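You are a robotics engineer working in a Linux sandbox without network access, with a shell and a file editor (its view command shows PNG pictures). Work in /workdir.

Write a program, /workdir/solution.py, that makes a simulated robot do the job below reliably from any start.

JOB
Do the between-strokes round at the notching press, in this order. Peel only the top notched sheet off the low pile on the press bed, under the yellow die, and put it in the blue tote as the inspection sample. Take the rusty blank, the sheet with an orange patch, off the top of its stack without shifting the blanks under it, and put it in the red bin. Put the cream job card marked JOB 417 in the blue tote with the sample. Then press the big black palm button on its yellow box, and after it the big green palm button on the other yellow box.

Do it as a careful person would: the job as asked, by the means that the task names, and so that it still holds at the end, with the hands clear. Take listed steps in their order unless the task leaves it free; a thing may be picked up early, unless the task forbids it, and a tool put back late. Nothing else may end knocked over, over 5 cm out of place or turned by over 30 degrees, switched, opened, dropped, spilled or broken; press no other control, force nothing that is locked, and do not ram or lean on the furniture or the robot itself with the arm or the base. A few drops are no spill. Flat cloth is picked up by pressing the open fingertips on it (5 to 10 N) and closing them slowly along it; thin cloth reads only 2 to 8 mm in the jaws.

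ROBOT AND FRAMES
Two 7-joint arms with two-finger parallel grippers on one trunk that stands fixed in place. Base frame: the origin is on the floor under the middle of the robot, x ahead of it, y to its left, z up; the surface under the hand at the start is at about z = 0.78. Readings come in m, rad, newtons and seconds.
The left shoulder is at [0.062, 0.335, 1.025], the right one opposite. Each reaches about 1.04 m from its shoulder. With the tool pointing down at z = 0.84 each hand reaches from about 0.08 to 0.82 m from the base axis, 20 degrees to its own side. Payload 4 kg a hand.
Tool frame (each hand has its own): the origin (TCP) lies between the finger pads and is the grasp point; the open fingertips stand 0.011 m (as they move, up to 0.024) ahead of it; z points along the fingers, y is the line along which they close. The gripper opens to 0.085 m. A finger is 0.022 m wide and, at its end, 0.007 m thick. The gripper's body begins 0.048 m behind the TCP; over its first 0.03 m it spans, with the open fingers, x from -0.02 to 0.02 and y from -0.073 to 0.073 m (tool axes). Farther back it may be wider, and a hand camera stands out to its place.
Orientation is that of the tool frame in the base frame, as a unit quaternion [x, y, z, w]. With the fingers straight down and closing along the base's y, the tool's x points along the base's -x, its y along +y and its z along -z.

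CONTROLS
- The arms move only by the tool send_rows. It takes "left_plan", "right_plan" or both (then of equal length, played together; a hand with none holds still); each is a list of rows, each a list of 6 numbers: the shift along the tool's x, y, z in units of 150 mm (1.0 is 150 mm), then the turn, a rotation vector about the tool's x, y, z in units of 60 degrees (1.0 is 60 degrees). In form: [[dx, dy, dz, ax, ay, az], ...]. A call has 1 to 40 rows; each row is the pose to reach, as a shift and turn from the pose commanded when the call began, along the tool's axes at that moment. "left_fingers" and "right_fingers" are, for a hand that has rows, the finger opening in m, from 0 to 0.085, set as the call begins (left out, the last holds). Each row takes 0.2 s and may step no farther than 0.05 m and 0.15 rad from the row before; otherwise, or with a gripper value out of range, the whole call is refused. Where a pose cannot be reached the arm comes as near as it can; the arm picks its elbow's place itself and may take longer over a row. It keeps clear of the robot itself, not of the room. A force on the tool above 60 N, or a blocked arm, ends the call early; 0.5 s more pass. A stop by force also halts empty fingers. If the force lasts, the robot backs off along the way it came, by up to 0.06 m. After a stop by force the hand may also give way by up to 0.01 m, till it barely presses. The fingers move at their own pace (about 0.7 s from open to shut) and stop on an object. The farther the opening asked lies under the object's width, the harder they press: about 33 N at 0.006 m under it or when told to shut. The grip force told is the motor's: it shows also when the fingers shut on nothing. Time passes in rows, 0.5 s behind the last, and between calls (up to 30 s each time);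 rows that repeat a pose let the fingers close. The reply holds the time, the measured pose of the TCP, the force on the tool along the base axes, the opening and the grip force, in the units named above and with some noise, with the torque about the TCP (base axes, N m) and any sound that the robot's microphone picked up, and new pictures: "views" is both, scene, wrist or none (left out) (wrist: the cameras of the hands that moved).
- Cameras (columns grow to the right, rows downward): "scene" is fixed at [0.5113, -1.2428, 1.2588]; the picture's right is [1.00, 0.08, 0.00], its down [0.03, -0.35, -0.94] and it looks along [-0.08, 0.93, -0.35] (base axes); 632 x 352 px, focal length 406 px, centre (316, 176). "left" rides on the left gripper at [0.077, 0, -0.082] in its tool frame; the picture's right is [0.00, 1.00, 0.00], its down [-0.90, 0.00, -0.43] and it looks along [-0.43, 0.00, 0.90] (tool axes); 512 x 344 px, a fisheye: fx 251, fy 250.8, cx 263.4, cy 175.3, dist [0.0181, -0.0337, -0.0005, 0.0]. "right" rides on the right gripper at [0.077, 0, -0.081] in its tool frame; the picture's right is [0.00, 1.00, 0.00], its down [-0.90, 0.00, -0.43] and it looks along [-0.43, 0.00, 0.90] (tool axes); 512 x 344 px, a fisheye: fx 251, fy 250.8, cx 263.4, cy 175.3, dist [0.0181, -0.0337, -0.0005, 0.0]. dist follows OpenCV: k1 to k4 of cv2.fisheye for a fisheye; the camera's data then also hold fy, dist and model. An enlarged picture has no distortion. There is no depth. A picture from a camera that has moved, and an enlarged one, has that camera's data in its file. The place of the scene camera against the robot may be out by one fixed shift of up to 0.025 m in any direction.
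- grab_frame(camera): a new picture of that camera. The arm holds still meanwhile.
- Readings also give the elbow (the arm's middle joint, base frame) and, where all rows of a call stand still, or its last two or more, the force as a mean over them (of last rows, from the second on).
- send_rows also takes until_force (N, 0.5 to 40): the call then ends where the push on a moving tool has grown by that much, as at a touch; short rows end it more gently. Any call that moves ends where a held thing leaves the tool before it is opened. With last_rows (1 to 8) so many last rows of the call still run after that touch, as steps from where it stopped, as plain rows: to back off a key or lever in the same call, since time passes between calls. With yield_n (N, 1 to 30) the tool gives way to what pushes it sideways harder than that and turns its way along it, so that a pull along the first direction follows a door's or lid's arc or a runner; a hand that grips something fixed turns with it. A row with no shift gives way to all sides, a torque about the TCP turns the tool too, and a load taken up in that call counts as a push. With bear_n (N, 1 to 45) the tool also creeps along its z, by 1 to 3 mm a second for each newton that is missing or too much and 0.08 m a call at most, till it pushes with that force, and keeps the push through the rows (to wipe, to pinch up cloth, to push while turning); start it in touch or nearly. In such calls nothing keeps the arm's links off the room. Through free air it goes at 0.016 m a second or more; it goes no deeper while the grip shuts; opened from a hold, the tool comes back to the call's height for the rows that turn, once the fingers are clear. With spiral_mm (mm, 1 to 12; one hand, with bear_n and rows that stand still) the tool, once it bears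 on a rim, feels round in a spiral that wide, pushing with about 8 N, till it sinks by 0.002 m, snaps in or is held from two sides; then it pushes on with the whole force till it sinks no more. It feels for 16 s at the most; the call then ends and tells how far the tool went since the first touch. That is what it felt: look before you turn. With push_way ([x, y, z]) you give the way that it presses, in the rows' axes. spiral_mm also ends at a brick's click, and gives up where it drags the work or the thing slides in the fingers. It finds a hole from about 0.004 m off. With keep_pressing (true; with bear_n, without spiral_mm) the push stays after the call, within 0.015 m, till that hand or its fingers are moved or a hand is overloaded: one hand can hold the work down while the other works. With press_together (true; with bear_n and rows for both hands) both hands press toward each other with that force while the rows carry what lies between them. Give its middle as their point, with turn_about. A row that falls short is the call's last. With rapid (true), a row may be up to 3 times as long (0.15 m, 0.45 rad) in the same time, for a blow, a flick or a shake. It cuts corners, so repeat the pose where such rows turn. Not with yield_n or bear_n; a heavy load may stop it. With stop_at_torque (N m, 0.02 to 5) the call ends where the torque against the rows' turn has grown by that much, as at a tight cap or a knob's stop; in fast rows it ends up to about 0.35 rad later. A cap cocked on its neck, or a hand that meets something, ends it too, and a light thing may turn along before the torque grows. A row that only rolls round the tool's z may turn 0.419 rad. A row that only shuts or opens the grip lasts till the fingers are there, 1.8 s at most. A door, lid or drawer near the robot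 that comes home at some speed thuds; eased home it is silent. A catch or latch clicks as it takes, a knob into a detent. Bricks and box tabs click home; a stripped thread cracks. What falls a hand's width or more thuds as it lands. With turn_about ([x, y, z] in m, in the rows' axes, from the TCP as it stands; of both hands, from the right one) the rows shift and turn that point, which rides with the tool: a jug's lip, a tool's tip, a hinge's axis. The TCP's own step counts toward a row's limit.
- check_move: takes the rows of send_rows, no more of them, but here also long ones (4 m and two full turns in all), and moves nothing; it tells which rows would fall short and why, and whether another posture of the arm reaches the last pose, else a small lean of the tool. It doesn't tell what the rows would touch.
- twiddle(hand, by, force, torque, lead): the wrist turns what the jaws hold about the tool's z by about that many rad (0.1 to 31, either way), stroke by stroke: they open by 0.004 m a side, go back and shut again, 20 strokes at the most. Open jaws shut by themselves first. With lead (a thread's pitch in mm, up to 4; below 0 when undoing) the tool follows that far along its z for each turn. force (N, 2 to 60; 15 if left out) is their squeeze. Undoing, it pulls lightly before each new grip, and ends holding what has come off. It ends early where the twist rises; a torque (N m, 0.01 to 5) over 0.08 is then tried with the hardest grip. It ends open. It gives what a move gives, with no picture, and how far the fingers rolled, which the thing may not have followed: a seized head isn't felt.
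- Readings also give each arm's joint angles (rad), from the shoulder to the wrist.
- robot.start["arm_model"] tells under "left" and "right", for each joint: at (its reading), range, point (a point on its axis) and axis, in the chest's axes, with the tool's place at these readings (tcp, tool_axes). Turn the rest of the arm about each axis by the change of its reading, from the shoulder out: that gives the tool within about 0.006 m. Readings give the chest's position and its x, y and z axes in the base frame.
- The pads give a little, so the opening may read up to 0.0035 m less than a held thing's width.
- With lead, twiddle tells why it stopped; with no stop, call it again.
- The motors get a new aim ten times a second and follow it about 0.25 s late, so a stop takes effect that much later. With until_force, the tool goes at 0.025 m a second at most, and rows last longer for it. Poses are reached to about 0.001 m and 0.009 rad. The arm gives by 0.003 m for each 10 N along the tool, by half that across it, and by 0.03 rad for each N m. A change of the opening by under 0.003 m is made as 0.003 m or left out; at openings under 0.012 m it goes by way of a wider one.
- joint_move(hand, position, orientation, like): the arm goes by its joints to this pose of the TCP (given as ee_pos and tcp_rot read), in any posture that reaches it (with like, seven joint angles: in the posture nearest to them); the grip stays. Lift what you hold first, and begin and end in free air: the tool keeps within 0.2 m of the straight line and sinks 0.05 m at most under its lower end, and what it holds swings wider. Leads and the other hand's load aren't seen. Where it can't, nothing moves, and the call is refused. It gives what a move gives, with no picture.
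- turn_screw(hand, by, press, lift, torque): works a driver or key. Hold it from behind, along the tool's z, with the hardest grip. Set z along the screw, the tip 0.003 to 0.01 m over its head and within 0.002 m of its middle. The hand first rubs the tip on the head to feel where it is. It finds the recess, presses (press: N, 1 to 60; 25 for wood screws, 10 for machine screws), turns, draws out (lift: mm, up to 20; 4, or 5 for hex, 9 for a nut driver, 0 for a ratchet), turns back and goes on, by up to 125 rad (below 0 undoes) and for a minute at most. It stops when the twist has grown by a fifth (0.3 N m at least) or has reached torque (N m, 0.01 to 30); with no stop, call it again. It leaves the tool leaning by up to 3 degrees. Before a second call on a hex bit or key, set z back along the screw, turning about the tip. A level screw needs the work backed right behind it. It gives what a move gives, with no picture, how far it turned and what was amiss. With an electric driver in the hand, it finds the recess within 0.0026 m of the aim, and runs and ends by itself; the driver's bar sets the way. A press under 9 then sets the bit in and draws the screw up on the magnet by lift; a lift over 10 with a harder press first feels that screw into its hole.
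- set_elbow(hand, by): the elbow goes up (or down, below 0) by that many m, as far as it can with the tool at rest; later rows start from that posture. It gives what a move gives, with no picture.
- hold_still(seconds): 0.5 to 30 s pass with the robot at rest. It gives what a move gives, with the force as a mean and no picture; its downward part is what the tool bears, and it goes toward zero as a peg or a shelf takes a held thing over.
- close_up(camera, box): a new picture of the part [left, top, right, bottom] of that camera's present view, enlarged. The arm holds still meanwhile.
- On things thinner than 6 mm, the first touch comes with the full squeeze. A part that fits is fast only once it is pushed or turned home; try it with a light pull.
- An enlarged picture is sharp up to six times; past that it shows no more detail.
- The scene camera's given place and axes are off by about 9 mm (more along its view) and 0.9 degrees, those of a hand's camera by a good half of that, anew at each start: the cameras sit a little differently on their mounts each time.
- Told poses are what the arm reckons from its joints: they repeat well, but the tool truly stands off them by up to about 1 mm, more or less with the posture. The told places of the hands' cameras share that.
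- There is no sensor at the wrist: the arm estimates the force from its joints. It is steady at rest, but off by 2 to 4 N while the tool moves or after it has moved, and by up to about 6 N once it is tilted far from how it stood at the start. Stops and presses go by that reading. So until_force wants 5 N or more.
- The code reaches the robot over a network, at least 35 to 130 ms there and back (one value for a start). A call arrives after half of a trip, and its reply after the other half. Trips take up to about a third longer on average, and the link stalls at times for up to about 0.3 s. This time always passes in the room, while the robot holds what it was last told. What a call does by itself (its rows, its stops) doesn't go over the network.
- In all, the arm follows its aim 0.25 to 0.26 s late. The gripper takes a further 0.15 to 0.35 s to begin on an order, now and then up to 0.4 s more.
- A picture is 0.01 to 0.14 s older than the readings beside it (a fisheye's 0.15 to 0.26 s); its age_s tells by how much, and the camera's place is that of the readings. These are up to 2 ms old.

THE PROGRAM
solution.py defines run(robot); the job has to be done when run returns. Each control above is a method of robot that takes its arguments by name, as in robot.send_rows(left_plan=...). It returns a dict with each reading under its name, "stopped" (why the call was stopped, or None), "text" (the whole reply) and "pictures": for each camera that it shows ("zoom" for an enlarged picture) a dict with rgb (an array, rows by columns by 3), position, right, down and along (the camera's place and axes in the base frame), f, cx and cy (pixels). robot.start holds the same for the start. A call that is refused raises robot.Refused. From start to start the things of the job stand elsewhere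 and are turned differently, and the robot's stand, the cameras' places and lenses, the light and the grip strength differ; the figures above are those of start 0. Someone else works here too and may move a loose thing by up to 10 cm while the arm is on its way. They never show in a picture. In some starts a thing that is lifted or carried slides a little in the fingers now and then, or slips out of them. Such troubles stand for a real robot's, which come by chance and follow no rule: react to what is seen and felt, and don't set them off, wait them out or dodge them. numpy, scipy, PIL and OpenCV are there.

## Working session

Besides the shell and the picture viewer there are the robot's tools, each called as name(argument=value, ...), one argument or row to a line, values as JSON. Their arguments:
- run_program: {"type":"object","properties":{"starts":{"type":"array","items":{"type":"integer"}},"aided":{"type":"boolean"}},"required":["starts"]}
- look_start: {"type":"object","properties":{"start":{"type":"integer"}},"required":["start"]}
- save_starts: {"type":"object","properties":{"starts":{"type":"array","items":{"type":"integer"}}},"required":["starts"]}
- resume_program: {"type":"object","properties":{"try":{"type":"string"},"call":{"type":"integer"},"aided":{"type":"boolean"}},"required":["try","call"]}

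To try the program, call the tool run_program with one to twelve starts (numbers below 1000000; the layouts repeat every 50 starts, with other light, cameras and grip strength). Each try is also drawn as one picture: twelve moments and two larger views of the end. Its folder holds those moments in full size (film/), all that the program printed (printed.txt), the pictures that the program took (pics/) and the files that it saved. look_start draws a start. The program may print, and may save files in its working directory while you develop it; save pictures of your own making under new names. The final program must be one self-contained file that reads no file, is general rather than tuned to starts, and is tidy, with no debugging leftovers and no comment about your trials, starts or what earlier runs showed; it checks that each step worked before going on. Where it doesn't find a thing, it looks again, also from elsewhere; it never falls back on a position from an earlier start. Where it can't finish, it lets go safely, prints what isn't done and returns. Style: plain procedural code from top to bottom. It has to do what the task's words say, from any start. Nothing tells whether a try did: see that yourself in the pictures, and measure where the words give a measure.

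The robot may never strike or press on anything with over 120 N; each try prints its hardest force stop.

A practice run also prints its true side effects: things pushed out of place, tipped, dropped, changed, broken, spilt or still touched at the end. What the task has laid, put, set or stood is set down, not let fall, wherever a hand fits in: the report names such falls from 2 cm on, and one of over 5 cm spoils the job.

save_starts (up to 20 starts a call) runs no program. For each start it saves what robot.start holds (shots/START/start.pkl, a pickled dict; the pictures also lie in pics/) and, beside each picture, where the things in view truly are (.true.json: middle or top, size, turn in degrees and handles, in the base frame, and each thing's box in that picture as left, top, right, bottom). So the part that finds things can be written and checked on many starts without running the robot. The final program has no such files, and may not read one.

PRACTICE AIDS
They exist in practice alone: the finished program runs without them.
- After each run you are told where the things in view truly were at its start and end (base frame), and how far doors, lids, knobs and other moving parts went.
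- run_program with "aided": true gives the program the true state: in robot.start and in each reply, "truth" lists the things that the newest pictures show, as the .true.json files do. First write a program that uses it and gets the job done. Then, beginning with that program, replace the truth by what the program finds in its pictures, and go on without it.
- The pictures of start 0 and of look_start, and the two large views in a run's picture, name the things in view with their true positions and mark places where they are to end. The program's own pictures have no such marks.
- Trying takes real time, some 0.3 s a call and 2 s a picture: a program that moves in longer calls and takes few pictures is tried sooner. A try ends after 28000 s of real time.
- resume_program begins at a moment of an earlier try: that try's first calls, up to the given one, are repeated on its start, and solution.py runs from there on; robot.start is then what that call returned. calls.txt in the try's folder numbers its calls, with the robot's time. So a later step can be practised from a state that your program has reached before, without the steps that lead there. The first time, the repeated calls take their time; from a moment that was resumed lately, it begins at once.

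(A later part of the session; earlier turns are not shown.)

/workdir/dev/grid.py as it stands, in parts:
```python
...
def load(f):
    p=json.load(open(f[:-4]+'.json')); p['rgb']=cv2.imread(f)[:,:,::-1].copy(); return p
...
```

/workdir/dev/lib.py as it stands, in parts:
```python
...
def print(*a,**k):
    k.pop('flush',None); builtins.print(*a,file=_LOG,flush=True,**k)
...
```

```bash
cd /workdir; ls; ls dev runs; cat dev/lib.py dev/kin.py dev/steps.py
```

```text
dev
pics
runs
shots
solution.py
start0
tab.py
dev:
coll.py
e1.py
e2.py
e3.py
e4.py
e5.py
e6.py
e7.py
e8.py
e9.py
grid.py
kin.py
lg.sh
lib.py
mont.py
steps.py
study.py

runs:
004_start0
005_start20
006_start0
007_start0
007_start1
007_start2
008_start1
009_start1
009_start3
010_start1
011_start1
012_start1
import numpy as np, cv2, pickle
from scipy.spatial.transform import Rotation as Rot
np.set_printoptions(precision=4, suppress=True, linewidth=150)
S = {}
def unit(v):
    v=np.asarray(v,float); return v/np.linalg.norm(v)
def frame(z, y):
    z=unit(z); y=np.asarray(y,float); y=unit(y-z*(y@z)); return np.column_stack([np.cross(y,z),y,z])
def rot(axis,deg): return Rot.from_rotvec(unit(axis)*np.radians(deg)).as_matrix()
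DOWN=frame([0,0,-1],[0,1,0])
def init(robot):
    S['robot']=robot; S['r']=robot.start
def pose(h):
    r=S['r']; return np.array(r[h+'_ee_pos']), Rot.from_quat(r[h+'_tcp_rot']).as_matrix()
def force(h): return np.array(S['r'][h+'_wrist_force'])
def rows_for(p0,R0,way,step,turn):
    rows=[]; p,R=p0,R0
    for q,Q in way:
        q=np.asarray(q,float); Q=R if Q is None else Q
        rv=Rot.from_matrix(R.T@Q).as_rotvec()
        n=max(1,int(np.ceil(max(np.linalg.norm(q-p)/step,np.linalg.norm(rv)/turn))))
        for i in range(1,n+1):
            rows.append((p+(q-p)*i/n, R@Rot.from_rotvec(rv*i/n).as_matrix()))
        p,R=q,Q
    return rows
def rel(p0,R0,poses):
    return [[float(x) for x in list(R0.T@(p-p0)/0.15)+list(Rot.from_matrix(R0.T@R).as_rotvec()/np.radians(60))] for p,R in poses]
def go(h,way,step=0.04,turn=0.12,fingers=None,hold=0,**kw):
    p0,R0=pose(h); poses=rows_for(p0,R0,way,step,turn); poses+= [poses[-1]]*hold
    while poses:
        p0,R0=pose(h)
        n=0
        while n<min(40,len(poses)) and np.linalg.norm(Rot.from_matrix(R0.T@poses[n][1]).as_rotvec())<2.6: n+=1
        a={h+'_plan':rel(p0,R0,poses[:n])}; a.update(kw)
        if fingers is not None: a[h+'_fingers']=float(fingers)
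        S['r']=r=S['robot'].send_rows(**a); poses=poses[n:]
        if r['stopped']: break
    p,R=pose(h)
    print('go',h,'t=%.1f'%r['clock'],p,'err %.1fmm'%(1000*np.linalg.norm(p-np.array(way[-1][0]))),'F',force(h),'w',r[h+'_width'],r[h+'_grip_force'],'stop',r['stopped'],flush=True)
    return r
def grab(c):
    r=S['robot'].grab_frame(camera=c); S['last']=r; return r['pictures'][c]
def zoom(c,box):
    r=S['robot'].close_up(camera=c,box=[int(b) for b in box]); S['last']=r; return r['pictures']['zoom']
def project(pic,P):
    P=np.atleast_2d(P)-np.array(pic['position'])
    x,y,z=P@np.array(pic['right']),P@np.array(pic['down']),P@np.array(pic['along'])
    if pic.get('model')=='fisheye':
        r=np.hypot(x,y)+1e-12; t=np.arctan2(r,z); k=pic['dist']
        d=t*(1+k[0]*t**2+k[1]*t**4+k[2]*t**6+k[3]*t**8)/r
        return np.column_stack([pic['cx']+pic['f']*x*d,pic['cy']+pic['fy']*y*d])
    return np.column_stack([pic['cx']+pic['f']*x/z,pic['cy']+pic.get('fy',pic['f'])*y/z])
def zoom_at(c,pic,P,half):
    u,v=project(pic,P)[0]; H,W=np.array(pic['rgb']).shape[:2]; hv=half*H/W
    u=np.clip(u,half,W-half); v=np.clip(v,hv,H-hv)
    return zoom(c,[u-half,v-hv,u+half,v+hv])
def thing(name,r=None):
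    r=r or S['robot'].start
    t=r['truth']; t=t['things'] if isinstance(t,dict) else t
    return [x for x in t if x['name']==name]
Z=np.array([0,0,1.0])
def tip_ahead(w):
    y=0.037-(0.0852-w)/2
    return 0.011+np.sqrt(0.0575**2-y*y)-np.sqrt(0.0575**2-0.037**2)
def hdir(deg): return np.array([np.cos(np.radians(deg)),np.sin(np.radians(deg)),0])
def pitched(u,deg,roll):
    t=np.radians(deg); z=np.cos(t)*u-np.sin(t)*Z
    R=frame(z,np.cross(u,Z))      # camera on top
    return R@rot([0,0,1],roll)
def show(names,cam='scene',at=None,half=70):
    if at is not None: zoom_at(cam,S['robot'].start['pictures']['scene'],at,half)
    else: grab(cam)
    for n in names:
        for t in thing(n,S['last']): print('   TRUE',n,t['centre'],t.get('yaw'),'tilt',t.get('tilt'),t.get('foot_top_z'))
def joints(h): return np.array(S['r'][h+'_joint angles'])
import builtins
_LOG=open('log.txt','w')
def print(*a,**k):
    k.pop('flush',None); builtins.print(*a,file=_LOG,flush=True,**k)
def pile(name,cam,r=None):
    if r is None: grab(cam); r=S['last']
    ts=sorted([t for n in name for t in thing(n,r)],key=lambda t:-(t['centre'][2]+sum(t['foot_top_z'])))
    print('   PILE',' | '.join('%.3f %.3f %.3f %d'%(*t['centre'],t['yaw']) for t in ts))
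    return ts
def arm_fk(h,Q):
    m=S['robot'].start['arm_model'][h]; Q=np.atleast_2d(Q); n=len(Q)
    R=np.tile(np.eye(3),(n,1,1)); t=np.zeros((n,3))+np.array(S['robot'].start['chest position'])
    pts=[];axs=[]
    for i in range(7):
        a=unit(m['axis'][i]); c=np.array(m['point'][i])
        pts.append(R@c+t); axs.append(R@a)
        K=np.cross(np.eye(3),a); d=(Q[:,i]-m['at'][i])[:,None,None]
        J=np.eye(3)+np.sin(d)*K+(1-np.cos(d))*(K@K)
        t=t+np.einsum('nij,nj->ni',R,c-J@c); R=R@J
    T=np.array(m['tool_axes']).T
    return R@np.array(m['tcp'])+t,R@T,np.stack(pts,1),np.stack(axs,1)
def arm_ik(h,Q,p,R,its=40):
    lo,hi=np.array(S['robot'].start['arm_model'][h]['range']).T; Q=np.array(Q,float)
    for _ in range(its):
        tp,tR,pts,axs=arm_fk(h,Q)
        e=np.hstack([p-tp,0.3*Rot.from_matrix(R@tR.transpose(0,2,1)).as_rotvec()])
        J=np.concatenate([np.cross(axs,tp[:,None]-pts),0.3*axs],2).transpose(0,2,1)
        dq=np.einsum('nij,ni->nj',J,np.linalg.solve(J@J.transpose(0,2,1)+1e-3*np.eye(6),e[...,None])[...,0])
        dq*=np.minimum(1,0.5/(np.abs(dq).max(1,keepdims=True)+1e-9))
        Q=np.clip(Q+dq,lo,hi)
    return Q,np.linalg.norm(e,axis=1)<0.002
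def posture_cost(h,Q):
    lo,hi=np.array(S['robot'].start['arm_model'][h]['range']).T
    room=np.minimum(Q-lo,hi-Q); room[:,3]*=2
    _,_,pts,_=arm_fk(h,Q); side=1 if h=='left' else -1
    c=(np.clip(0.6-room,0,None)**2).sum(1)*10
    c+=np.clip(0.4-np.abs(Q[:,5]),0,None)*2
    c+=np.clip(1.30-pts[:,3,2],0,None)*10+np.clip(0.2-side*pts[:,3,1],0,None)*5+np.clip(-0.05-pts[:,3,0],0,None)*10
    return c
def postures(h,poses,n=60):
    lo,hi=np.array(S['robot'].start['arm_model'][h]['range']).T; q0=joints(h)
    rng=np.random.default_rng(0)
    Q=np.vstack([q0,np.clip(q0+rng.normal(0,0.8,(n//2,7)),lo,hi),rng.uniform(lo,hi,(n,7))])
    Q,ok=arm_ik(h,Q,*poses[0]); Q=Q[ok]
    if not len(Q): return []
    cost=posture_cost(h,Q); W=Q; ok=np.ones(len(Q),bool)
    for p,R in rows_for(*poses[0],poses[1:],0.06,0.25):
        W,o=arm_ik(h,W,p,R,6); ok&=o; cost=np.maximum(cost,posture_cost(h,W))
    cost=cost+0.12*np.linalg.norm(Q-q0,axis=1)
    return [(cost[i],Q[i]) for i in np.argsort(cost) if ok[i]]
def swing(h,poses,cands=None):
    p,R=poses[0]
    for c,q in (cands or postures(h,poses))[:8]:
        try:
            S['r']=r=S['robot'].joint_move(hand=h,position=[float(x) for x in p],orientation=[float(x) for x in Rot.from_matrix(R).as_quat()],like=[float(x) for x in q])
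            print('swing',h,'t=%.1f'%r['clock'],'cost %.2f'%c,q.round(2),joints(h),'err %.1f'%(1000*np.linalg.norm(pose(h)[0]-p)),'w',r[h+'_width'],r['stopped'])
            return r
        except S['robot'].Refused as e: print('refused',q.round(2),e)
    raise RuntimeError('no posture')
def goto(h,way,**kw):
    r=go(h,way,**kw); p,R=way[-1]
    if not r['stopped'] and np.linalg.norm(pose(h)[0]-p)>0.0015: r=go(h,[way[-1]],hold=1)
    return r
def drag(h,c,u,dist,N,th=55,w=0.085,at_u=0.0):
    R=pitched(u,th,0)
    def at(tip): return tip-R@np.array([-0.011,0,tip_ahead(w)])
    s=c+at_u*u
    go(h,[(at(s+0.04*Z-0.03*u),R),(at(s+0.008*Z),R)],step=0.03,hold=2,fingers=w)
    go(h,[(at(s-0.008*Z),R)],step=0.002,until_force=5); print('tip',pose(h)[0]+R@np.array([-0.011,0,tip_ahead(w)]))
    p,_=pose(h)
    go(h,[(p,R)],hold=3,bear_n=N,push_way=list(R.T@-Z))
    p,_=pose(h)
    go(h,[(p-dist*u,R)],step=0.004,bear_n=N,hold=2,push_way=list(R.T@-Z))
    p,_=pose(h)
    go(h,[(p+0.02*Z,R),(p+0.07*Z-0.02*u,R)],step=0.02,hold=1)
def on_pad(edge,R,w,d):
    up=R[:,1]*np.sign(R[2,1]); return edge+R[:,2]*(d-tip_ahead(w))+up*w/2
def scoop(h,c,u,L,th0,th1,d,w,roll,name):
    e=c-u*L/2; far=c+u*L/2
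    def edge(phi): return far+L*(-np.cos(np.radians(phi))*u+np.sin(np.radians(phi))*Z)
    R=pitched(u,th0,roll); R1=pitched(u,th1,roll)
    p=on_pad(e,R,w,d)
    go(h,[(p-0.012*u-0.06*R[:,2],R)],fingers=w); print(joints(h))
    goto(h,[(p-0.012*u-0.003*Z,R),(p-0.003*Z,R)],step=0.01,hold=1)
    show([name],cam=h)
    ph=th1-np.degrees(np.arcsin(w/2/L))
    way=[]
    for k in range(1,9):
        Rk=pitched(u,th0+(th1-th0)*k/8,roll); way.append((on_pad(edge(ph*k/8),Rk,w,d),Rk))
    go(h,way,step=0.01,hold=1); show([name],cam=h)
    go(h,[way[-1]],fingers=0,hold=4); show([name],cam=h)
    p,_=pose(h)
    go(h,[(p+0.03*Z,R1),(p+0.08*Z-0.05*u,R1),(p+0.22*Z-0.15*u,R1)],step=0.03,hold=1); show([name],cam=h)
    ts=thing(name,S['last']); p,R=pose(h)
    t=min(ts,key=lambda t:np.linalg.norm(t['centre']-p)); loc=R.T@(t['centre']-p); print('in hand',loc,'depth',tip_ahead(0)-(loc[2]-L/2))
    return loc[2]+L/2,loc[0]
def top(name,h):
    grab(h); ts=thing(name,S['last'])
    if not ts: print('   not seen',name); return None
    t=max(ts,key=lambda t:t['centre'][2]+t['foot_top_z'][1]); print('   TOP',name,t['centre'],t['yaw'],'tilt',t['tilt'],t['foot_top_z']); return t
def pinch(h,c,u,L,th,d,roll,name,extra=0.008,dbg=True):
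    e=c-u*L/2; far=c+u*L/2; t=np.radians(th)
    def edge(phi): return far+L*(-np.cos(np.radians(phi))*u+np.sin(np.radians(phi))*Z)
    R=pitched(u,th,roll); wc=d*np.tan(t); w=wc+0.012
    p=on_pad(e,R,wc,d)
    go(h,[(p-0.006*u-0.06*R[:,2]+0.01*Z,R)],fingers=w); print(joints(h))
    goto(h,[(p-0.004*u+0.002*Z,R),(p,R)],step=0.01,hold=1)
    go(h,[(p,R)],fingers=0,hold=3); top(name,h)
    way=[]
    for k in range(1,17):
        ph=th*k/16; way.append((on_pad(edge(ph),R,d*np.tan(np.radians(th-ph)),d)+extra*u*k/16,R))
    if dbg:
        go(h,way[:5],hold=1); top(name,h)
        go(h,way[5:10],hold=1); top(name,h)
        go(h,way[10:],hold=1); top(name,h)
    else: go(h,way,hold=1)
    p,_=pose(h)
    go(h,[(p+0.02*Z,R),(p+0.05*Z-0.05*u,R),(p+0.17*Z-0.17*u,R)],step=0.03,hold=1)
    t=top(name,h); p,R=pose(h)
    loc=R.T@(t['centre']-p); print('RESULT',name,th,'in hand',loc,'depth',tip_ahead(0)-(loc[2]-L/2))
    return loc[2]+L/2,loc[0]
def place_simple(h,name,cont,reach,side,half,th=55):
    tt=thing(cont)[0]; tc=np.array(tt['centre']); tc[2]=0.784
    best=[]
    for s in ((90,-90) if cont=='dispatch tote' else (0,180)):
        for roll in (90,-90):
            u=hdir(tt['yaw']+s); far=tc+half*u
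            def at(th,up,back=0): R=pitched(u,th,roll); return far+up*Z-back*u-R@np.array([side,0,reach]),R
            poses=[at(80,0.19,0.04),at(80,0.02,0.04),at(th+3,0.01),at(th,0)]
            cs=postures(h,poses)
            print(s,roll,cs[0][0] if cs else None)
            if cs: best.append((cs[0][0],poses,cs,u))
    _,poses,cs,u=min(best,key=lambda b:b[0])
    swing(h,poses,cs); top(name,h)
    go(h,poses[1:3],step=0.02,hold=1)
    go(h,[(poses[3][0]-0.01*Z,poses[3][1])],step=0.002,until_force=5); top(name,h)
    go(h,[pose(h)],fingers=0.02,hold=3); top(name,h)
    p,R=pose(h)
    go(h,[(p-0.06*R[:,2],R),(p-0.06*R[:,2]+0.15*Z,R)],step=0.02); top(name,h)
def raw(h,base,way,**kw):
    a={h+'_plan':rel(*base,way)}
    if 'fingers' in kw: a[h+'_fingers']=kw.pop('fingers')
    a.update(kw); S['r']=r=S['robot'].send_rows(**a); p,R=pose(h)
    print('raw',h,'t=%.1f'%r['clock'],p,'off',(p-way[-1][0])*1000,'F',force(h),'w',r[h+'_width'],r[h+'_grip_force'],r['stopped'])
    return way[-1]
def pinch2(h,c,u,L,th,d,roll,name,pre=0.007,extra=0.004):
    e=c-u*L/2; far=c+u*L/2; t=np.radians(th)
    def edge(phi): return far+L*(-np.cos(np.radians(phi))*u+np.sin(np.radians(phi))*Z)
    R=pitched(u,th,roll); wc=d*np.tan(t); w=wc+0.008; n=R[:,1]*np.sign(R[2,1])
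    p=on_pad(e,R,wc,d)-n*0.004
    go(h,[(p-0.006*u-0.05*R[:,2]+0.01*Z,R)],fingers=w); print(joints(h))
    goto(h,[(p+0.006*Z,R)],step=0.01,hold=1)
    go(h,[(p-0.008*Z,R)],step=0.002,until_force=5); p1,_=pose(h); print('touch at',(p1-p)*1000)
    cmd=raw(h,pose(h),[(p1-pre*Z,R)]*3); top(name,h)
    cmd=raw(h,cmd,[cmd]*3,fingers=0.0); top(name,h)
    way=[]
    for k in range(1,17):
        ph=th*k/16; way.append((on_pad(edge(ph),R,d*np.tan(np.radians(th-ph)),d)+extra*u*k/16+(p1-p-pre*Z)*(1-k/16),R))
    for part in (way[:4],way[4:10],way[10:]):
        cmd=raw(h,cmd,part); t=top(name,h)
        if S['r']['stopped']: return None
    p,R=pose(h); loc=R.T@(t['centre']-p); print('RESULT',name,th,'in hand',loc,'depth',tip_ahead(0)-(loc[2]-L/2))
    return way
```

```bash
cd /workdir; cat dev/e9.py dev/coll.py dev/grid.py dev/lg.sh tab.py dev/mont.py; cat dev/study.py
```

```text
def run(robot):
    init(robot)
    for h,name,names,D,th,cont,half in [('right','notched sheet',['notched sheet'],0.045,40,'dispatch tote',0.075),('left','rusty blank',['rusty blank','steel blank'],0.042,42,'reject bin',0.062)]:
        t=thing(name)[0]; c=np.array(t['centre']); u=hdir(t['yaw']+90); L=0.12
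        R=pitched(u,55,0)
        swing(h,[(c-0.2*u+0.2*Z,R),(c,R),(c-0.1*u+0.05*Z,R),(c-0.1*u,pitched(u,45,90))])
        pile(names,h)
        drag(h,c,u,D,7)
        t=pile(names,h)[0]; c=np.array(t['centre']); u=hdir(t['yaw']+90)
        pinch2(h,c,u,L,th,0.031,90,name)
        p,R=pose(h)
        go(h,[(p+0.02*Z,R),(p+0.05*Z-0.05*u,R),(p+0.17*Z-0.17*u,R)],step=0.03,hold=1)
        t=top(name,h); p,R=pose(h); loc=R.T@(t['centre']-p); print(loc)
        pile(names,h)
        place_simple(h,name,cont,loc[2]+L/2,loc[0],half,58)
    h='right'; name='job card'
    t=thing(name)[0]; c=np.array(t['centre']); u=hdir(180); L=0.076
    R=pitched(u,65,0)
    swing(h,[(c-0.1*u+0.2*Z,R),(c,R),(c-0.1*u+0.05*Z,R),(c-0.05*u,pitched(u,45,90))])
    pile([name,'sanding block'],h)
    drag(h,c+0.001*Z,u,0.018,5,th=65,w=0.06,at_u=0.01)
    pile([name,'sanding block'],'scene')
    t=top(name,h)
def hand_balls(w):
    tip=tip_ahead(w); a=0.8*(1-w/0.085)
    ky=0.0306+0.0315*np.cos(a)+0.0038*np.sin(a); kz=-0.0835+0.0315*np.sin(a)-0.0038*np.cos(a)
    B=[]
    for s in (-1,1):
        for x in (-1,1):
            B+=[(x*0.007,s*(w/2+0.004),tip-k,0.004) for k in (0.004,0.018,0.033)]
            f=np.array([w/2+0.0245,tip-0.051]); k=np.array([ky,kz])
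            B+=[(x*0.011,s*y,z,0.009) for y,z in (f,(f+k)/2,k)]
    B+=[(0,0,z,0.04) for z in (-0.09,-0.115,-0.14)]+[(0,0,z,0.047) for z in (-0.18,-0.22,-0.26,-0.31)]
    B+=[(0.082,0,-0.088,0.024),(-0.048,0,-0.09,0.026),(0.06,0.027,-0.152,0.024),(0.06,-0.027,-0.152,0.024)]
    return np.array(B)
def gap(p,R,w,boxes):
    B=hand_balls(w); P=p+B[:,:3]@R.T; best=1.0
    for c,yaw,size in boxes:
        d=np.abs((P-c)@rot(Z,yaw))-np.array(size)/2
        best=min(best,(np.linalg.norm(np.clip(d,0,None),axis=1)+np.clip(d.max(1),None,0)-B[:,3]).min())
    return best
import sys,json,cv2,numpy as np
sys.path.insert(0,'/workdir/dev')
from lib import *
def load(f):
    p=json.load(open(f[:-4]+'.json')); p['rgb']=cv2.imread(f)[:,:,::-1].copy(); return p
def ortho(pic,o,ex,ey,w,h,res):
    xs=(np.arange(int(w/res))+.5)*res-w/2; ys=(np.arange(int(h/res))+.5)*res-h/2
    X,Y=np.meshgrid(xs,ys); P=np.array(o)+X.reshape(-1,1)*np.array(ex)+Y.reshape(-1,1)*np.array(ey)
    uv=project(pic,P).astype(np.float32).reshape(X.shape+(2,))
    return cv2.remap(np.asarray(pic['rgb'],np.uint8),uv[...,0],uv[...,1],cv2.INTER_CUBIC)
def ticks(im,w,h,res,step=0.01):
    im=im.copy(); ov=im.copy()
    for k in range(-50,51):
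        c=(255,255,0) if k%5==0 else (0,255,255)
        x=int(round((k*step+w/2)/res)); y=int(round((k*step+h/2)/res))
        cv2.line(ov,(x,0),(x,9999),c,1); cv2.line(ov,(0,y),(9999,y),c,1)
        if k%5==0:
            cv2.putText(im,str(k),(x+2,12),0,0.4,(255,255,0),1); cv2.putText(im,str(k),(2,y-2),0,0.4,(255,255,0),1)
    return cv2.addWeighted(im,0.8,ov,0.2,0)
def save(f,im): cv2.imwrite(f,im[:,:,::-1])
#!/bin/bash
cut -c1-${2:-200} $1/log.txt | sed 's/stopped in row/row/; s/the force on the tool.*/force/; s/ stop None//'
import json,glob,pickle,sys
import numpy as np
def truth(s):
    T={}
    for c in ['scene','left','right']:
        for t in json.load(open(f'shots/{s}/pics/000_{c}.true.json'))['things']:
            T.setdefault(t['name'],[])
            if t['centre'] not in [x['centre'] for x in T[t['name']]]: T[t['name']].append(t)
    return T
if __name__=='__main__':
  names=set()
  for s in range(50):
    try: st=pickle.load(open(f'shots/{s}/start.pkl','rb'))
    except: continue
    T=truth(s); names|=set(T)
    def f(n,y=True):
        if n not in T: return '-'
        t=T[n][0]; return '(%.3f %.3f%s)'%(t['centre'][0],t['centre'][1],' %4d'%t['yaw'] if y else '')
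    print(s,'sheet',f('notched sheet'),'rust',f('rusty blank'),'card',f('job card'),'tote',f('dispatch tote'),'bin',f('reject bin'), 'cam',st['pictures']['scene']['position'],st['pictures']['scene']['f'])
  print(names)
import sys,cv2,numpy as np,glob,os
out=sys.argv[1]; cols=int(sys.argv[2]); w=int(sys.argv[3]); fs=sys.argv[4:]
ims=[]
for f in fs:
    i=cv2.imread(f); h=int(w*0.66); s=min(w/i.shape[1],h/i.shape[0]); i=cv2.resize(i,None,fx=s,fy=s,interpolation=cv2.INTER_AREA if s<1 else cv2.INTER_CUBIC)
    c=np.zeros((h,w,3),np.uint8); c[:min(h,i.shape[0]),:min(w,i.shape[1])]=i[:h,:w]
    cv2.putText(c,'/'.join(f.split('/')[-3::2])[:-4],(3,14),0,0.45,(0,255,255),1); ims.append(c)
while len(ims)%cols: ims.append(np.zeros_like(ims[0]))
cv2.imwrite(out,np.vstack([np.hstack(ims[i:i+cols]) for i in range(0,len(ims),cols)]))
import sys,pickle,types
sys.path.insert(0,'/workdir')
from tab import truth
src=''.join(open('/workdir/dev/'+f).read() for f in ['lib.py','kin.py','steps.py','coll.py']).replace("open('log.txt','w')","sys.stdout")
exec(src)
for s in range(50):
    st=pickle.load(open(f'/workdir/shots/{s}/start.pkl','rb')); init(types.SimpleNamespace(start=st)); T={k:v[0] for k,v in truth(s).items()}
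    box=lambda n:(np.array(T[n]['centre']),T[n]['yaw'],T[n]['size'])
    sh=np.array(T['notched sheet']['centre']); bk=sh+[-0.284,0.183,0]; gr=sh+[-0.284,-0.197,0]
    fix=[(np.array([b[0],b[1],0.8175]),0,(0.08,0.08,0.075)) for b in (bk,gr)]+[(np.array([bk[0]-0.125,0,0.76]),0,(0.39,2,0.04))]
    obs=[box('dispatch tote'),box('reject bin')]+fix
    u=hdir(13); e=sh-0.102*u; out=[]
    for th in (36,41,46):
        wc=0.031*np.tan(np.radians(th)); g=[]
        for roll in (90,-90):
            R=pitched(u,th,roll); n=R[:,1]*np.sign(R[2,1]); g.append(gap(on_pad(e,R,wc,0.031)-n*0.005,R,wc+0.01,obs))
        out.append('%4d'%(1000*max(g)))
    cd=np.array(T['job card']['centre']); co=[]
    for hd in (180,90,-90,0):
        u=hdir(hd); L=0.076 if hd in (0,180) else 0.127; e=cd-u*(L/2+0.017); b=[]
        for roll in (90,-90):
            R=pitched(u,48,roll); p=on_pad(e,R,0.022,0.02); g=gap(p,R,0.032,obs[:-1]); cs=postures('right',[(p+0.2*Z,R),(p,R)],30)
            if cs: b.append((g,cs[0][0]))
        co.append('%4d/%.1f'%(1000*max(b)[0],min(x[1] for x in b)) if b else '   -    ')
    pl=[]
    for h,n,hs in (('right','dispatch tote',(90,-90)),('left','reject bin',(0,180))):
        c=np.array(T[n]['centre']); c[2]=0.784
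        for k in hs:
            u=hdir(T[n]['yaw']+k); b=[]
            for roll in (90,-90):
                def at(th,up,back): R=pitched(u,th,roll); return c+(0.06-back)*u+up*Z-R[:,2]*0.112,R
                cs=postures(h,[at(85,0.19,0.04),at(85,0.02,0.04),at(62,0,0)],30)
                if cs: b.append(cs[0][0])
            pl.append('%4.1f'%min(b) if b else '  - ')
    print('%2d'%s,'pile',*out,'card',*co,'place',*pl)
```

View /workdir/start0/pics/000_scene.png

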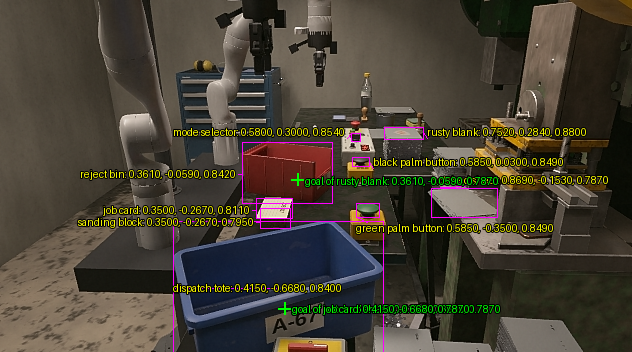

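```bash
cd /workdir; python3 -c "
import json
d=json.load(open('shots/0/pics/000_scene.true.json'))
print(d.keys())
for t in d['things']: print(t)
"; python3 tab.py | cut -c1-230; cat shots/0/pics/000_left.json; ls runs/012_start1 runs/012_start1/pics | head -40; cat runs/012_start1/printed.txt
```

```text
dict_keys(['time_s', 'things'])
{'name': 'notched sheet', 'centre': [0.869, -0.153, 0.787], 'size': [0.185, 0.12, 0.001], 'yaw': -77.0, 'tilt': 0, 'foot_top_z': [0.786, 0.787], 'box': [431, 188, 497, 217]}
{'name': 'dispatch tote', 'centre': [0.415, -0.668, 0.84], 'size': [0.3, 0.2, 0.12], 'yaw': 27.0, 'tilt': 0, 'foot_top_z': [0.78, 0.9], 'box': [173, 221, 383, 352]}
{'name': 'rusty blank', 'centre': [0.752, 0.284, 0.88], 'size': [0.185, 0.12, 0.001], 'yaw': -90.0, 'tilt': 0, 'foot_top_z': [0.88, 0.881], 'box': [384, 127, 423, 139]}
{'name': 'reject bin', 'centre': [0.361, -0.059, 0.842], 'size': [0.15, 0.235, 0.125], 'yaw': 71.0, 'tilt': 0, 'foot_top_z': [0.78, 0.905], 'handles': [[0.469, -0.097, 0.845]], 'box': [242, 142, 332, 203]}
{'name': 'job card', 'centre': [0.35, -0.267, 0.811], 'size': [0.127, 0.076, 0.002], 'yaw': -90.0, 'tilt': 0, 'foot_top_z': [0.81, 0.812], 'box': [256, 198, 292, 218]}
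{'name': 'black palm button', 'centre': [0.585, 0.03, 0.849], 'moves': 'slides', 'axis': [0.0, 0.0, -1.0], 'now': -0.0, 'shut_open': [0.0, 0.006], 'box': [352, 157, 369, 166]}
{'name': 'green palm button', 'centre': [0.585, -0.35, 0.849], 'moves': 'slides', 'axis': [0.0, 0.0, -1.0], 'now': -0.0, 'shut_open': [0.0, 0.006], 'box': [356, 203, 379, 217]}
{'name': 'counter reset button', 'centre': [0.565, 0.205, 0.852], 'moves': 'slides', 'axis': [0.0, 0.0, -1.0], 'now': -0.0, 'shut_open': [0.0, 0.005]}
{'name': 'mode selector', 'centre': [0.58, 0.3, 0.854], 'handles': [[0.58, 0.3, 0.861]], 'moves': 'turns', 'axis': [0.0, 0.0, 1.0], 'pivot': [0.58, 0.3, 0.84], 'now': 0.0, 'shut_open': [0.0, 60.0], 'box': [351, 133, 360, 141]}
{'name': 'sanding block', 'centre': [0.35, -0.267, 0.795], 'size': [0.11, 0.062, 0.03], 'yaw': -90.0, 'tilt': 0, 'foot_top_z': [0.78, 0.81], 'box': [260, 208, 290, 228]}
{'name': 'stop button', 'centre': [0.57, 0.365, 0.852], 'moves': 'slides', 'axis': [0.0, 0.0, -1.0], 'now': -0.0, 'shut_open': [0.0, 0.005]}
{'name': 'steel blank', 'centre': [0.752, 0.284, 0.879], 'size': [0.185, 0.12, 0.001], 'yaw': -91.0, 'tilt': 0, 'foot_top_z': [0.879, 0.88]}
{'name': 'steel blank', 'centre': [0.752, 0.284, 0.878], 'size': [0.185, 0.12, 0.001], 'yaw': -91.0, 'tilt': 0, 'foot_top_z': [0.877, 0.878]}
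{'name': 'steel blank', 'centre': [0.751, 0.285, 0.875], 'size': [0.185, 0.12, 0.001], 'yaw': -92.0, 'tilt': 0, 'foot_top_z': [0.875, 0.876]}
{'name': 'steel blank', 'centre': [0.752, 0.285, 0.876], 'size': [0.185, 0.12, 0.001], 'yaw': -91.0, 'tilt': 0, 'foot_top_z': [0.876, 0.877]}
{'name': 'start button', 'centre': [0.57, 0.415, 0.852], 'moves': 'slides', 'axis': [0.0, 0.0, -1.0], 'now': -0.0, 'shut_open': [0.0, 0.005]}
0 sheet (0.869 -0.153  -77) rust (0.752 0.284  -90) card (0.350 -0.267  -90) tote (0.415 -0.668   27) bin (0.361 -0.059   71) cam [ 0.5113 -1.2428  1.2588] 406.0
1 sheet (0.819 -0.153  -77) rust (0.702 0.284  -90) card (0.338 -0.090  -90) tote (0.330 -0.590    8) bin (0.316 0.354  137) cam [ 0.7373 -1.1223  1.3372] 450.9
2 sheet (0.819 -0.203  -77) rust (0.702 0.234  -90) card (0.300 -0.071  -90) tote (0.374 -0.329   85) bin (0.333 0.248    3) cam [0.2252 1.1771 1.3682] 483.6
3 sheet (0.819 -0.203  -77) rust (0.702 0.234  -90) card (0.300 -0.029  -90) tote (0.391 -0.385  -90) bin (0.374 0.365  176) cam [0.3901 0.8885 1.3731] 399.6
4 sheet (0.819 -0.203  -77) rust (0.702 0.234  -90) card (0.300 -0.219  -90) tote (0.382 -0.675 -179) bin (0.318 0.041 -155) cam [1.1386 0.893  1.392 ] 483.6
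5 sheet (0.819 -0.203  -77) rust (0.702 0.234  -90) card (0.362 -0.140  -90) tote (0.364 -0.522  -51) bin (0.401 0.100    0) cam [0.9561 0.6097 1.3031] 380.6
6 sheet (0.869 -0.003  -77) rust (0.752 0.434  -90) card (0.350 -0.068  -90) tote (0.382 -0.451   90) bin (0.436 0.318 -179) cam [0.7119 0.9183 1.3017] 373.9
7 sheet (0.819 -0.103  -77) rust (0.702 0.334  -90) card (0.300 0.019  -90) tote (0.328 -0.309  105) bin (0.373 0.321  170) cam [0.113  0.8244 1.2113] 423.9
8 sheet (0.819 -0.153  -77) rust (0.702 0.284  -90) card (0.300 -0.262  -90) tote (0.356 -0.516   82) bin (0.314 -0.056 -176) cam [ 0.2094 -1.0793  1.168 ] 459.4
9 sheet (0.819 -0.203  -77) rust (0.702 0.234  -90) card (0.300 -0.213  -90) tote (0.330 -0.559   73) bin (0.303 0.095 -150) cam [0.962  0.6578 1.1481] 454.4
10 sheet (0.819 -0.153  -77) rust (0.702 0.284  -90) card (0.300 -0.234  -90) tote (0.398 -0.598   88) bin (0.315 0.138  -84) cam [0.8234 0.7016 1.3573] 342.4
11 sheet (0.819 -0.203  -77) rust (0.702 0.234  -90) card (0.300 -0.309  -90) tote (0.362 -0.599   -3) bin (0.288 -0.057   15) cam [0.3332 0.747  1.2193] 446.9
12 sheet (0.819 -0.153  -77) rust (0.702 0.284  -90) card (0.300 -0.195  -90) tote (0.389 -0.549  -83) bin (0.352 0.023  141) cam [ 0.4932 -1.1122  1.3225] 403.2
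13 sheet (0.869 -0.153  -77) rust (0.752 0.284  -90) card (0.350 -0.222  -90) tote (0.419 -0.610  151) bin (0.404 0.153 -151) cam [0.9426 0.7138 1.225 ] 407.6
14 sheet (0.819 -0.203  -77) rust (0.702 0.234  -90) card (0.300 -0.212  -90) tote (0.312 -0.530   85) bin (0.308 0.053  152) cam [0.5805 0.7578 1.1921] 403.3
15 sheet (0.819 -0.103  -77) rust (0.702 0.334  -90) card (0.300 -0.225  -90) tote (0.337 -0.515  -56) bin (0.293 0.190    7) cam [0.9167 0.7256 1.3101] 369.0
16 sheet (0.819 -0.153  -77) rust (0.702 0.284  -90) card (0.300 0.000  -90) tote (0.301 -0.246  -88) bin (0.339 0.317   -9) cam [0.7605 1.2053 1.5162] 483.6
17 sheet (0.819 -0.103  -77) rust (0.702 0.334  -90) card (0.300 -0.077  -90) tote (0.369 -0.430 -133) bin (0.337 0.290  -55) cam [ 0.7319 -0.9784  1.3979] 370.4
18 sheet (0.819 -0.203  -77) rust (0.702 0.234  -90) card (0.300 -0.232  -90) tote (0.344 -0.536  -75) bin (0.272 -0.035  177) cam [-0.1553 -1.3145  1.3286] 483.6
19 sheet (0.819 -0.103  -77) rust (0.702 0.334  -90) card (0.300 -0.208  -90) tote (0.354 -0.439    9) bin (0.300 0.010   -2) cam [0.529  0.8678 1.1675] 428.9
20 sheet (0.919 -0.053  -77) rust (0.802 0.384  -90) card (0.400 0.136  -90) tote (0.432 -0.331  -60) bin (0.375 0.369    4) cam [ 0.9292 -0.8876  1.3245] 437.1
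21 sheet (0.869 -0.103  -77) rust (0.752 0.334  -90) card (0.350 -0.009  -90) tote (0.415 -0.419 -100) bin (0.389 0.204  -51) cam [1.0443 0.7099 1.1855] 429.7
22 sheet (0.819 -0.153  -77) rust (0.702 0.284  -90) card (0.300 -0.267  -90) tote (0.387 -0.517  -87) bin (0.363 0.110   42) cam [1.0623 0.5496 1.3675] 373.6
23 sheet (0.819 -0.153  -77) rust (0.702 0.284  -90) card (0.333 -0.090  -90) tote (0.371 -0.474   50) bin (0.285 0.268   12) cam [ 0.5665 -1.0878  1.4112] 377.4
24 sheet (0.819 -0.103  -77) rust (0.702 0.334  -90) card (0.300 0.066  -90) tote (0.380 -0.336 -103) bin (0.364 0.274  -13) cam [0.3214 0.8442 1.2365] 438.7
25 sheet (0.819 -0.153  -77) rust (0.702 0.284  -90) card (0.343 -0.090  -90) tote (0.340 -0.318  167) bin (0.377 0.136   24) cam [0.4784 0.8299 1.3323] 397.8
26 sheet (0.819 -0.153  -77) rust (0.702 0.284  -90) card (0.300 -0.011  -90) tote (0.368 -0.332   97) bin (0.368 0.278    7) cam [0.4844 0.8403 1.3176] 436.1
27 sheet (0.819 -0.203  -77) rust (0.702 0.234  -90) card (0.300 0.039  -90) tote (0.344 -0.240 -106) bin (0.290 0.331    0) cam [1.1117 0.7538 1.2031] 483.6
28 sheet (0.869 -0.203  -77) rust (0.752 0.234  -90) card (0.350 -0.319  -90) tote (0.402 -0.673   63) bin (0.355 -0.013  174) cam [ 0.1518 -1.2129  1.1798] 470.3
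29 sheet (0.819 -0.203  -77) rust (0.702 0.234  -90) card (0.300 0.006  -90) tote (0.371 -0.273 -168) bin (0.279 0.344  172) cam [ 0.6499 -0.9021  1.3356] 458.8
30 sheet (0.819 -0.203  -77) rust (0.702 0.234  -90) card (0.300 -0.001  -90) tote (0.390 -0.332   98) bin (0.323 0.385   61) cam [0.1646 0.8996 1.356 ] 367.1
31 sheet (0.819 -0.203  -77) rust (0.702 0.234  -90) card (0.269 -0.140  -90) tote (0.372 -0.434  118) bin (0.318 0.215   96) cam [ 0.7267 -1.0253  1.4094] 393.3
32 sheet (0.819 -0.103  -77) rust (0.702 0.334  -90) card (0.300 -0.226  -90) tote (0.347 -0.556  128) bin (0.368 0.180    9) cam [1.0156 0.6881 1.2591] 408.4
33 sheet (0.819 -0.103  -77) rust (0.702 0.334  -90) card (0.300 0.061  -90) tote (0.340 -0.269  -90) bin (0.316 0.370   59) cam [ 0.9946 -0.7513  1.2216] 459.7
34 sheet (0.819 -0.103  -77) rust (0.702 0.334  -90) card (0.300 -0.213  -90) tote (0.363 -0.555  160) bin (0.321 0.164 -112) cam [ 0.5514 -1.1341  1.1802] 438.5
35 sheet (0.869 -0.003  -77) rust (0.752 0.434  -90) card (0.350 -0.018  -90) tote (0.433 -0.445   63) bin (0.385 0.191  -61) cam [0.899  0.8521 1.3286] 352.9
36 sheet (0.819 -0.153  -77) rust (0.702 0.284  -90) card (0.300 -0.039  -90) tote (0.334 -0.418   96) bin (0.346 0.300   -1) cam [-0.0399 -1.2584  1.3959] 483.6
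37 sheet (0.819 -0.153  -77) rust (0.702 0.284  -90) card (0.300 0.013  -90) tote (0.360 -0.458 -147) bin (0.338 0.315  -98) cam [ 0.6486 -1.0762  1.3121] 463.2
38 sheet (0.819 -0.103  -77) rust (0.702 0.334  -90) card (0.300 0.076  -90) tote (0.367 -0.309   71) bin (0.285 0.346  178) cam [ 1.077  -0.7765  1.1627] 483.6
39 sheet (0.869 -0.203  -77) rust (0.752 0.234  -90) card (0.350 -0.054  -90) tote (0.408 -0.399   66) bin (0.377 0.142  179) cam [ 1.1888 -0.7529  1.2535] 483.6
40 sheet (0.819 -0.203  -77) rust (0.702 0.234  -90) card (0.300 -0.052  -90) tote (0.343 -0.365   85) bin (0.397 0.261 -178) cam [1.1744 0.5073 1.2803] 483.6
41 sheet (0.819 -0.103  -77) rust (0.702 0.334  -90) card (0.300 0.054  -90) tote (0.461 -0.138  180) bin (0.353 0.472   90) cam [ 0.2854 -0.924   1.3829] 483.6
42 sheet (0.819 -0.153  -77) rust (0.702 0.284  -90) card (0.300 -0.270  -90) tote (0.338 -0.630  164) bin (0.460 -0.102   84) cam [0.2228 1.4729 1.5463] 483.6
43 sheet (0.819 -0.203  -77) rust (0.702 0.234  -90) card (0.331 -0.140  -90) tote (0.351 -0.622 -104) bin (0.307 0.220  -34) cam [ 0.1936 -1.1948  1.3825] 397.5
44 sheet (0.819 -0.203  -77) rust (0.702 0.234  -90) card (0.300 0.023  -90) tote (0.308 -0.244   94) bin (0.341 0.235  161) cam [ 1.0345 -0.7908  1.1912] 480.7
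45 sheet (0.819 -0.203  -77) rust (0.702 0.234  -90) card (0.300 -0.324  -90) tote (0.343 -0.675 -118) bin (0.326 0.027   -1) cam [ 0.1921 -1.2003  1.3527] 380.6
46 sheet (0.819 -0.153  -77) rust (0.702 0.284  -90) card (0.300 -0.281  -90) tote (0.398 -0.545  -82) bin (0.318 0.004   -6) cam [ 0.0654 -0.9912  1.379 ] 422.7
47 sheet (0.819 -0.153  -77) rust (0.702 0.284  -90) card (0.300 -0.162  -90) tote (0.343 -0.564  153) bin (0.290 0.220 -166) cam [ 0.618  -1.1919  1.2183] 480.2
48 sheet (0.819 -0.203  -77) rust (0.702 0.234  -90) card (0.300 -0.280  -90) tote (0.355 -0.646    7) bin (0.332 -0.002 -110) cam [ 0.9482 -1.0487  1.3045] 440.7
49 sheet (0.819 -0.203  -77) rust (0.702 0.234  -90) card (0.300 0.033  -90) tote (0.423 -0.225   99) bin (0.348 0.350  -99) cam [0.7243 0.9203 1.352 ] 483.6
{'strapped blank bundle', 'stop button', 'steel blank', 'reject bin', 'green palm button', 'sanding block', 'dispatch tote', 'mains isolator', 'job card', 'start button', 'counter reset button', 'mode selector', 'notched sheet', '
{"position": [0.3779, 0.071, 1.1788], "right": [-0.0005, 1.0, 0.0004], "down": [0.9015, 0.0002, 0.4327], "along": [0.4327, 0.0005, -0.9015], "f": 251.0, "cx": 263.4, "cy": 175.3, "fy": 250.8, "dist": [0.0181, -0.0337, -0.0005, 0.0], "model": "fisheye", "age_s": 0.183}runs/012_start1:
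calls.txt
film
film.png
log.txt
pics
printed.txt
solution.py

runs/012_start1/pics:
000_left.json
000_left.png
000_right.json
000_right.png
000_scene.json
000_scene.png
003_right.json
003_right.png
011_right.json
011_right.png
017_right.json
017_right.png
019_right.json
019_right.png
022_right.json
022_right.png
024_right.json
024_right.png
027_right.json
027_right.png
029_right.json
029_right.png
030_right.json
030_right.png
033_right.json
033_right.png
037_right.json
037_right.png
039_right.json
039_right.png
```

```bash
cd /workdir; python3 dev/mont.py /tmp/m.png 4 480 $(for s in 0 1 2 3 4 5; do echo shots/$s/pics/000_left.png shots/$s/pics/000_right.png; done)
```

```text
(no output)
```

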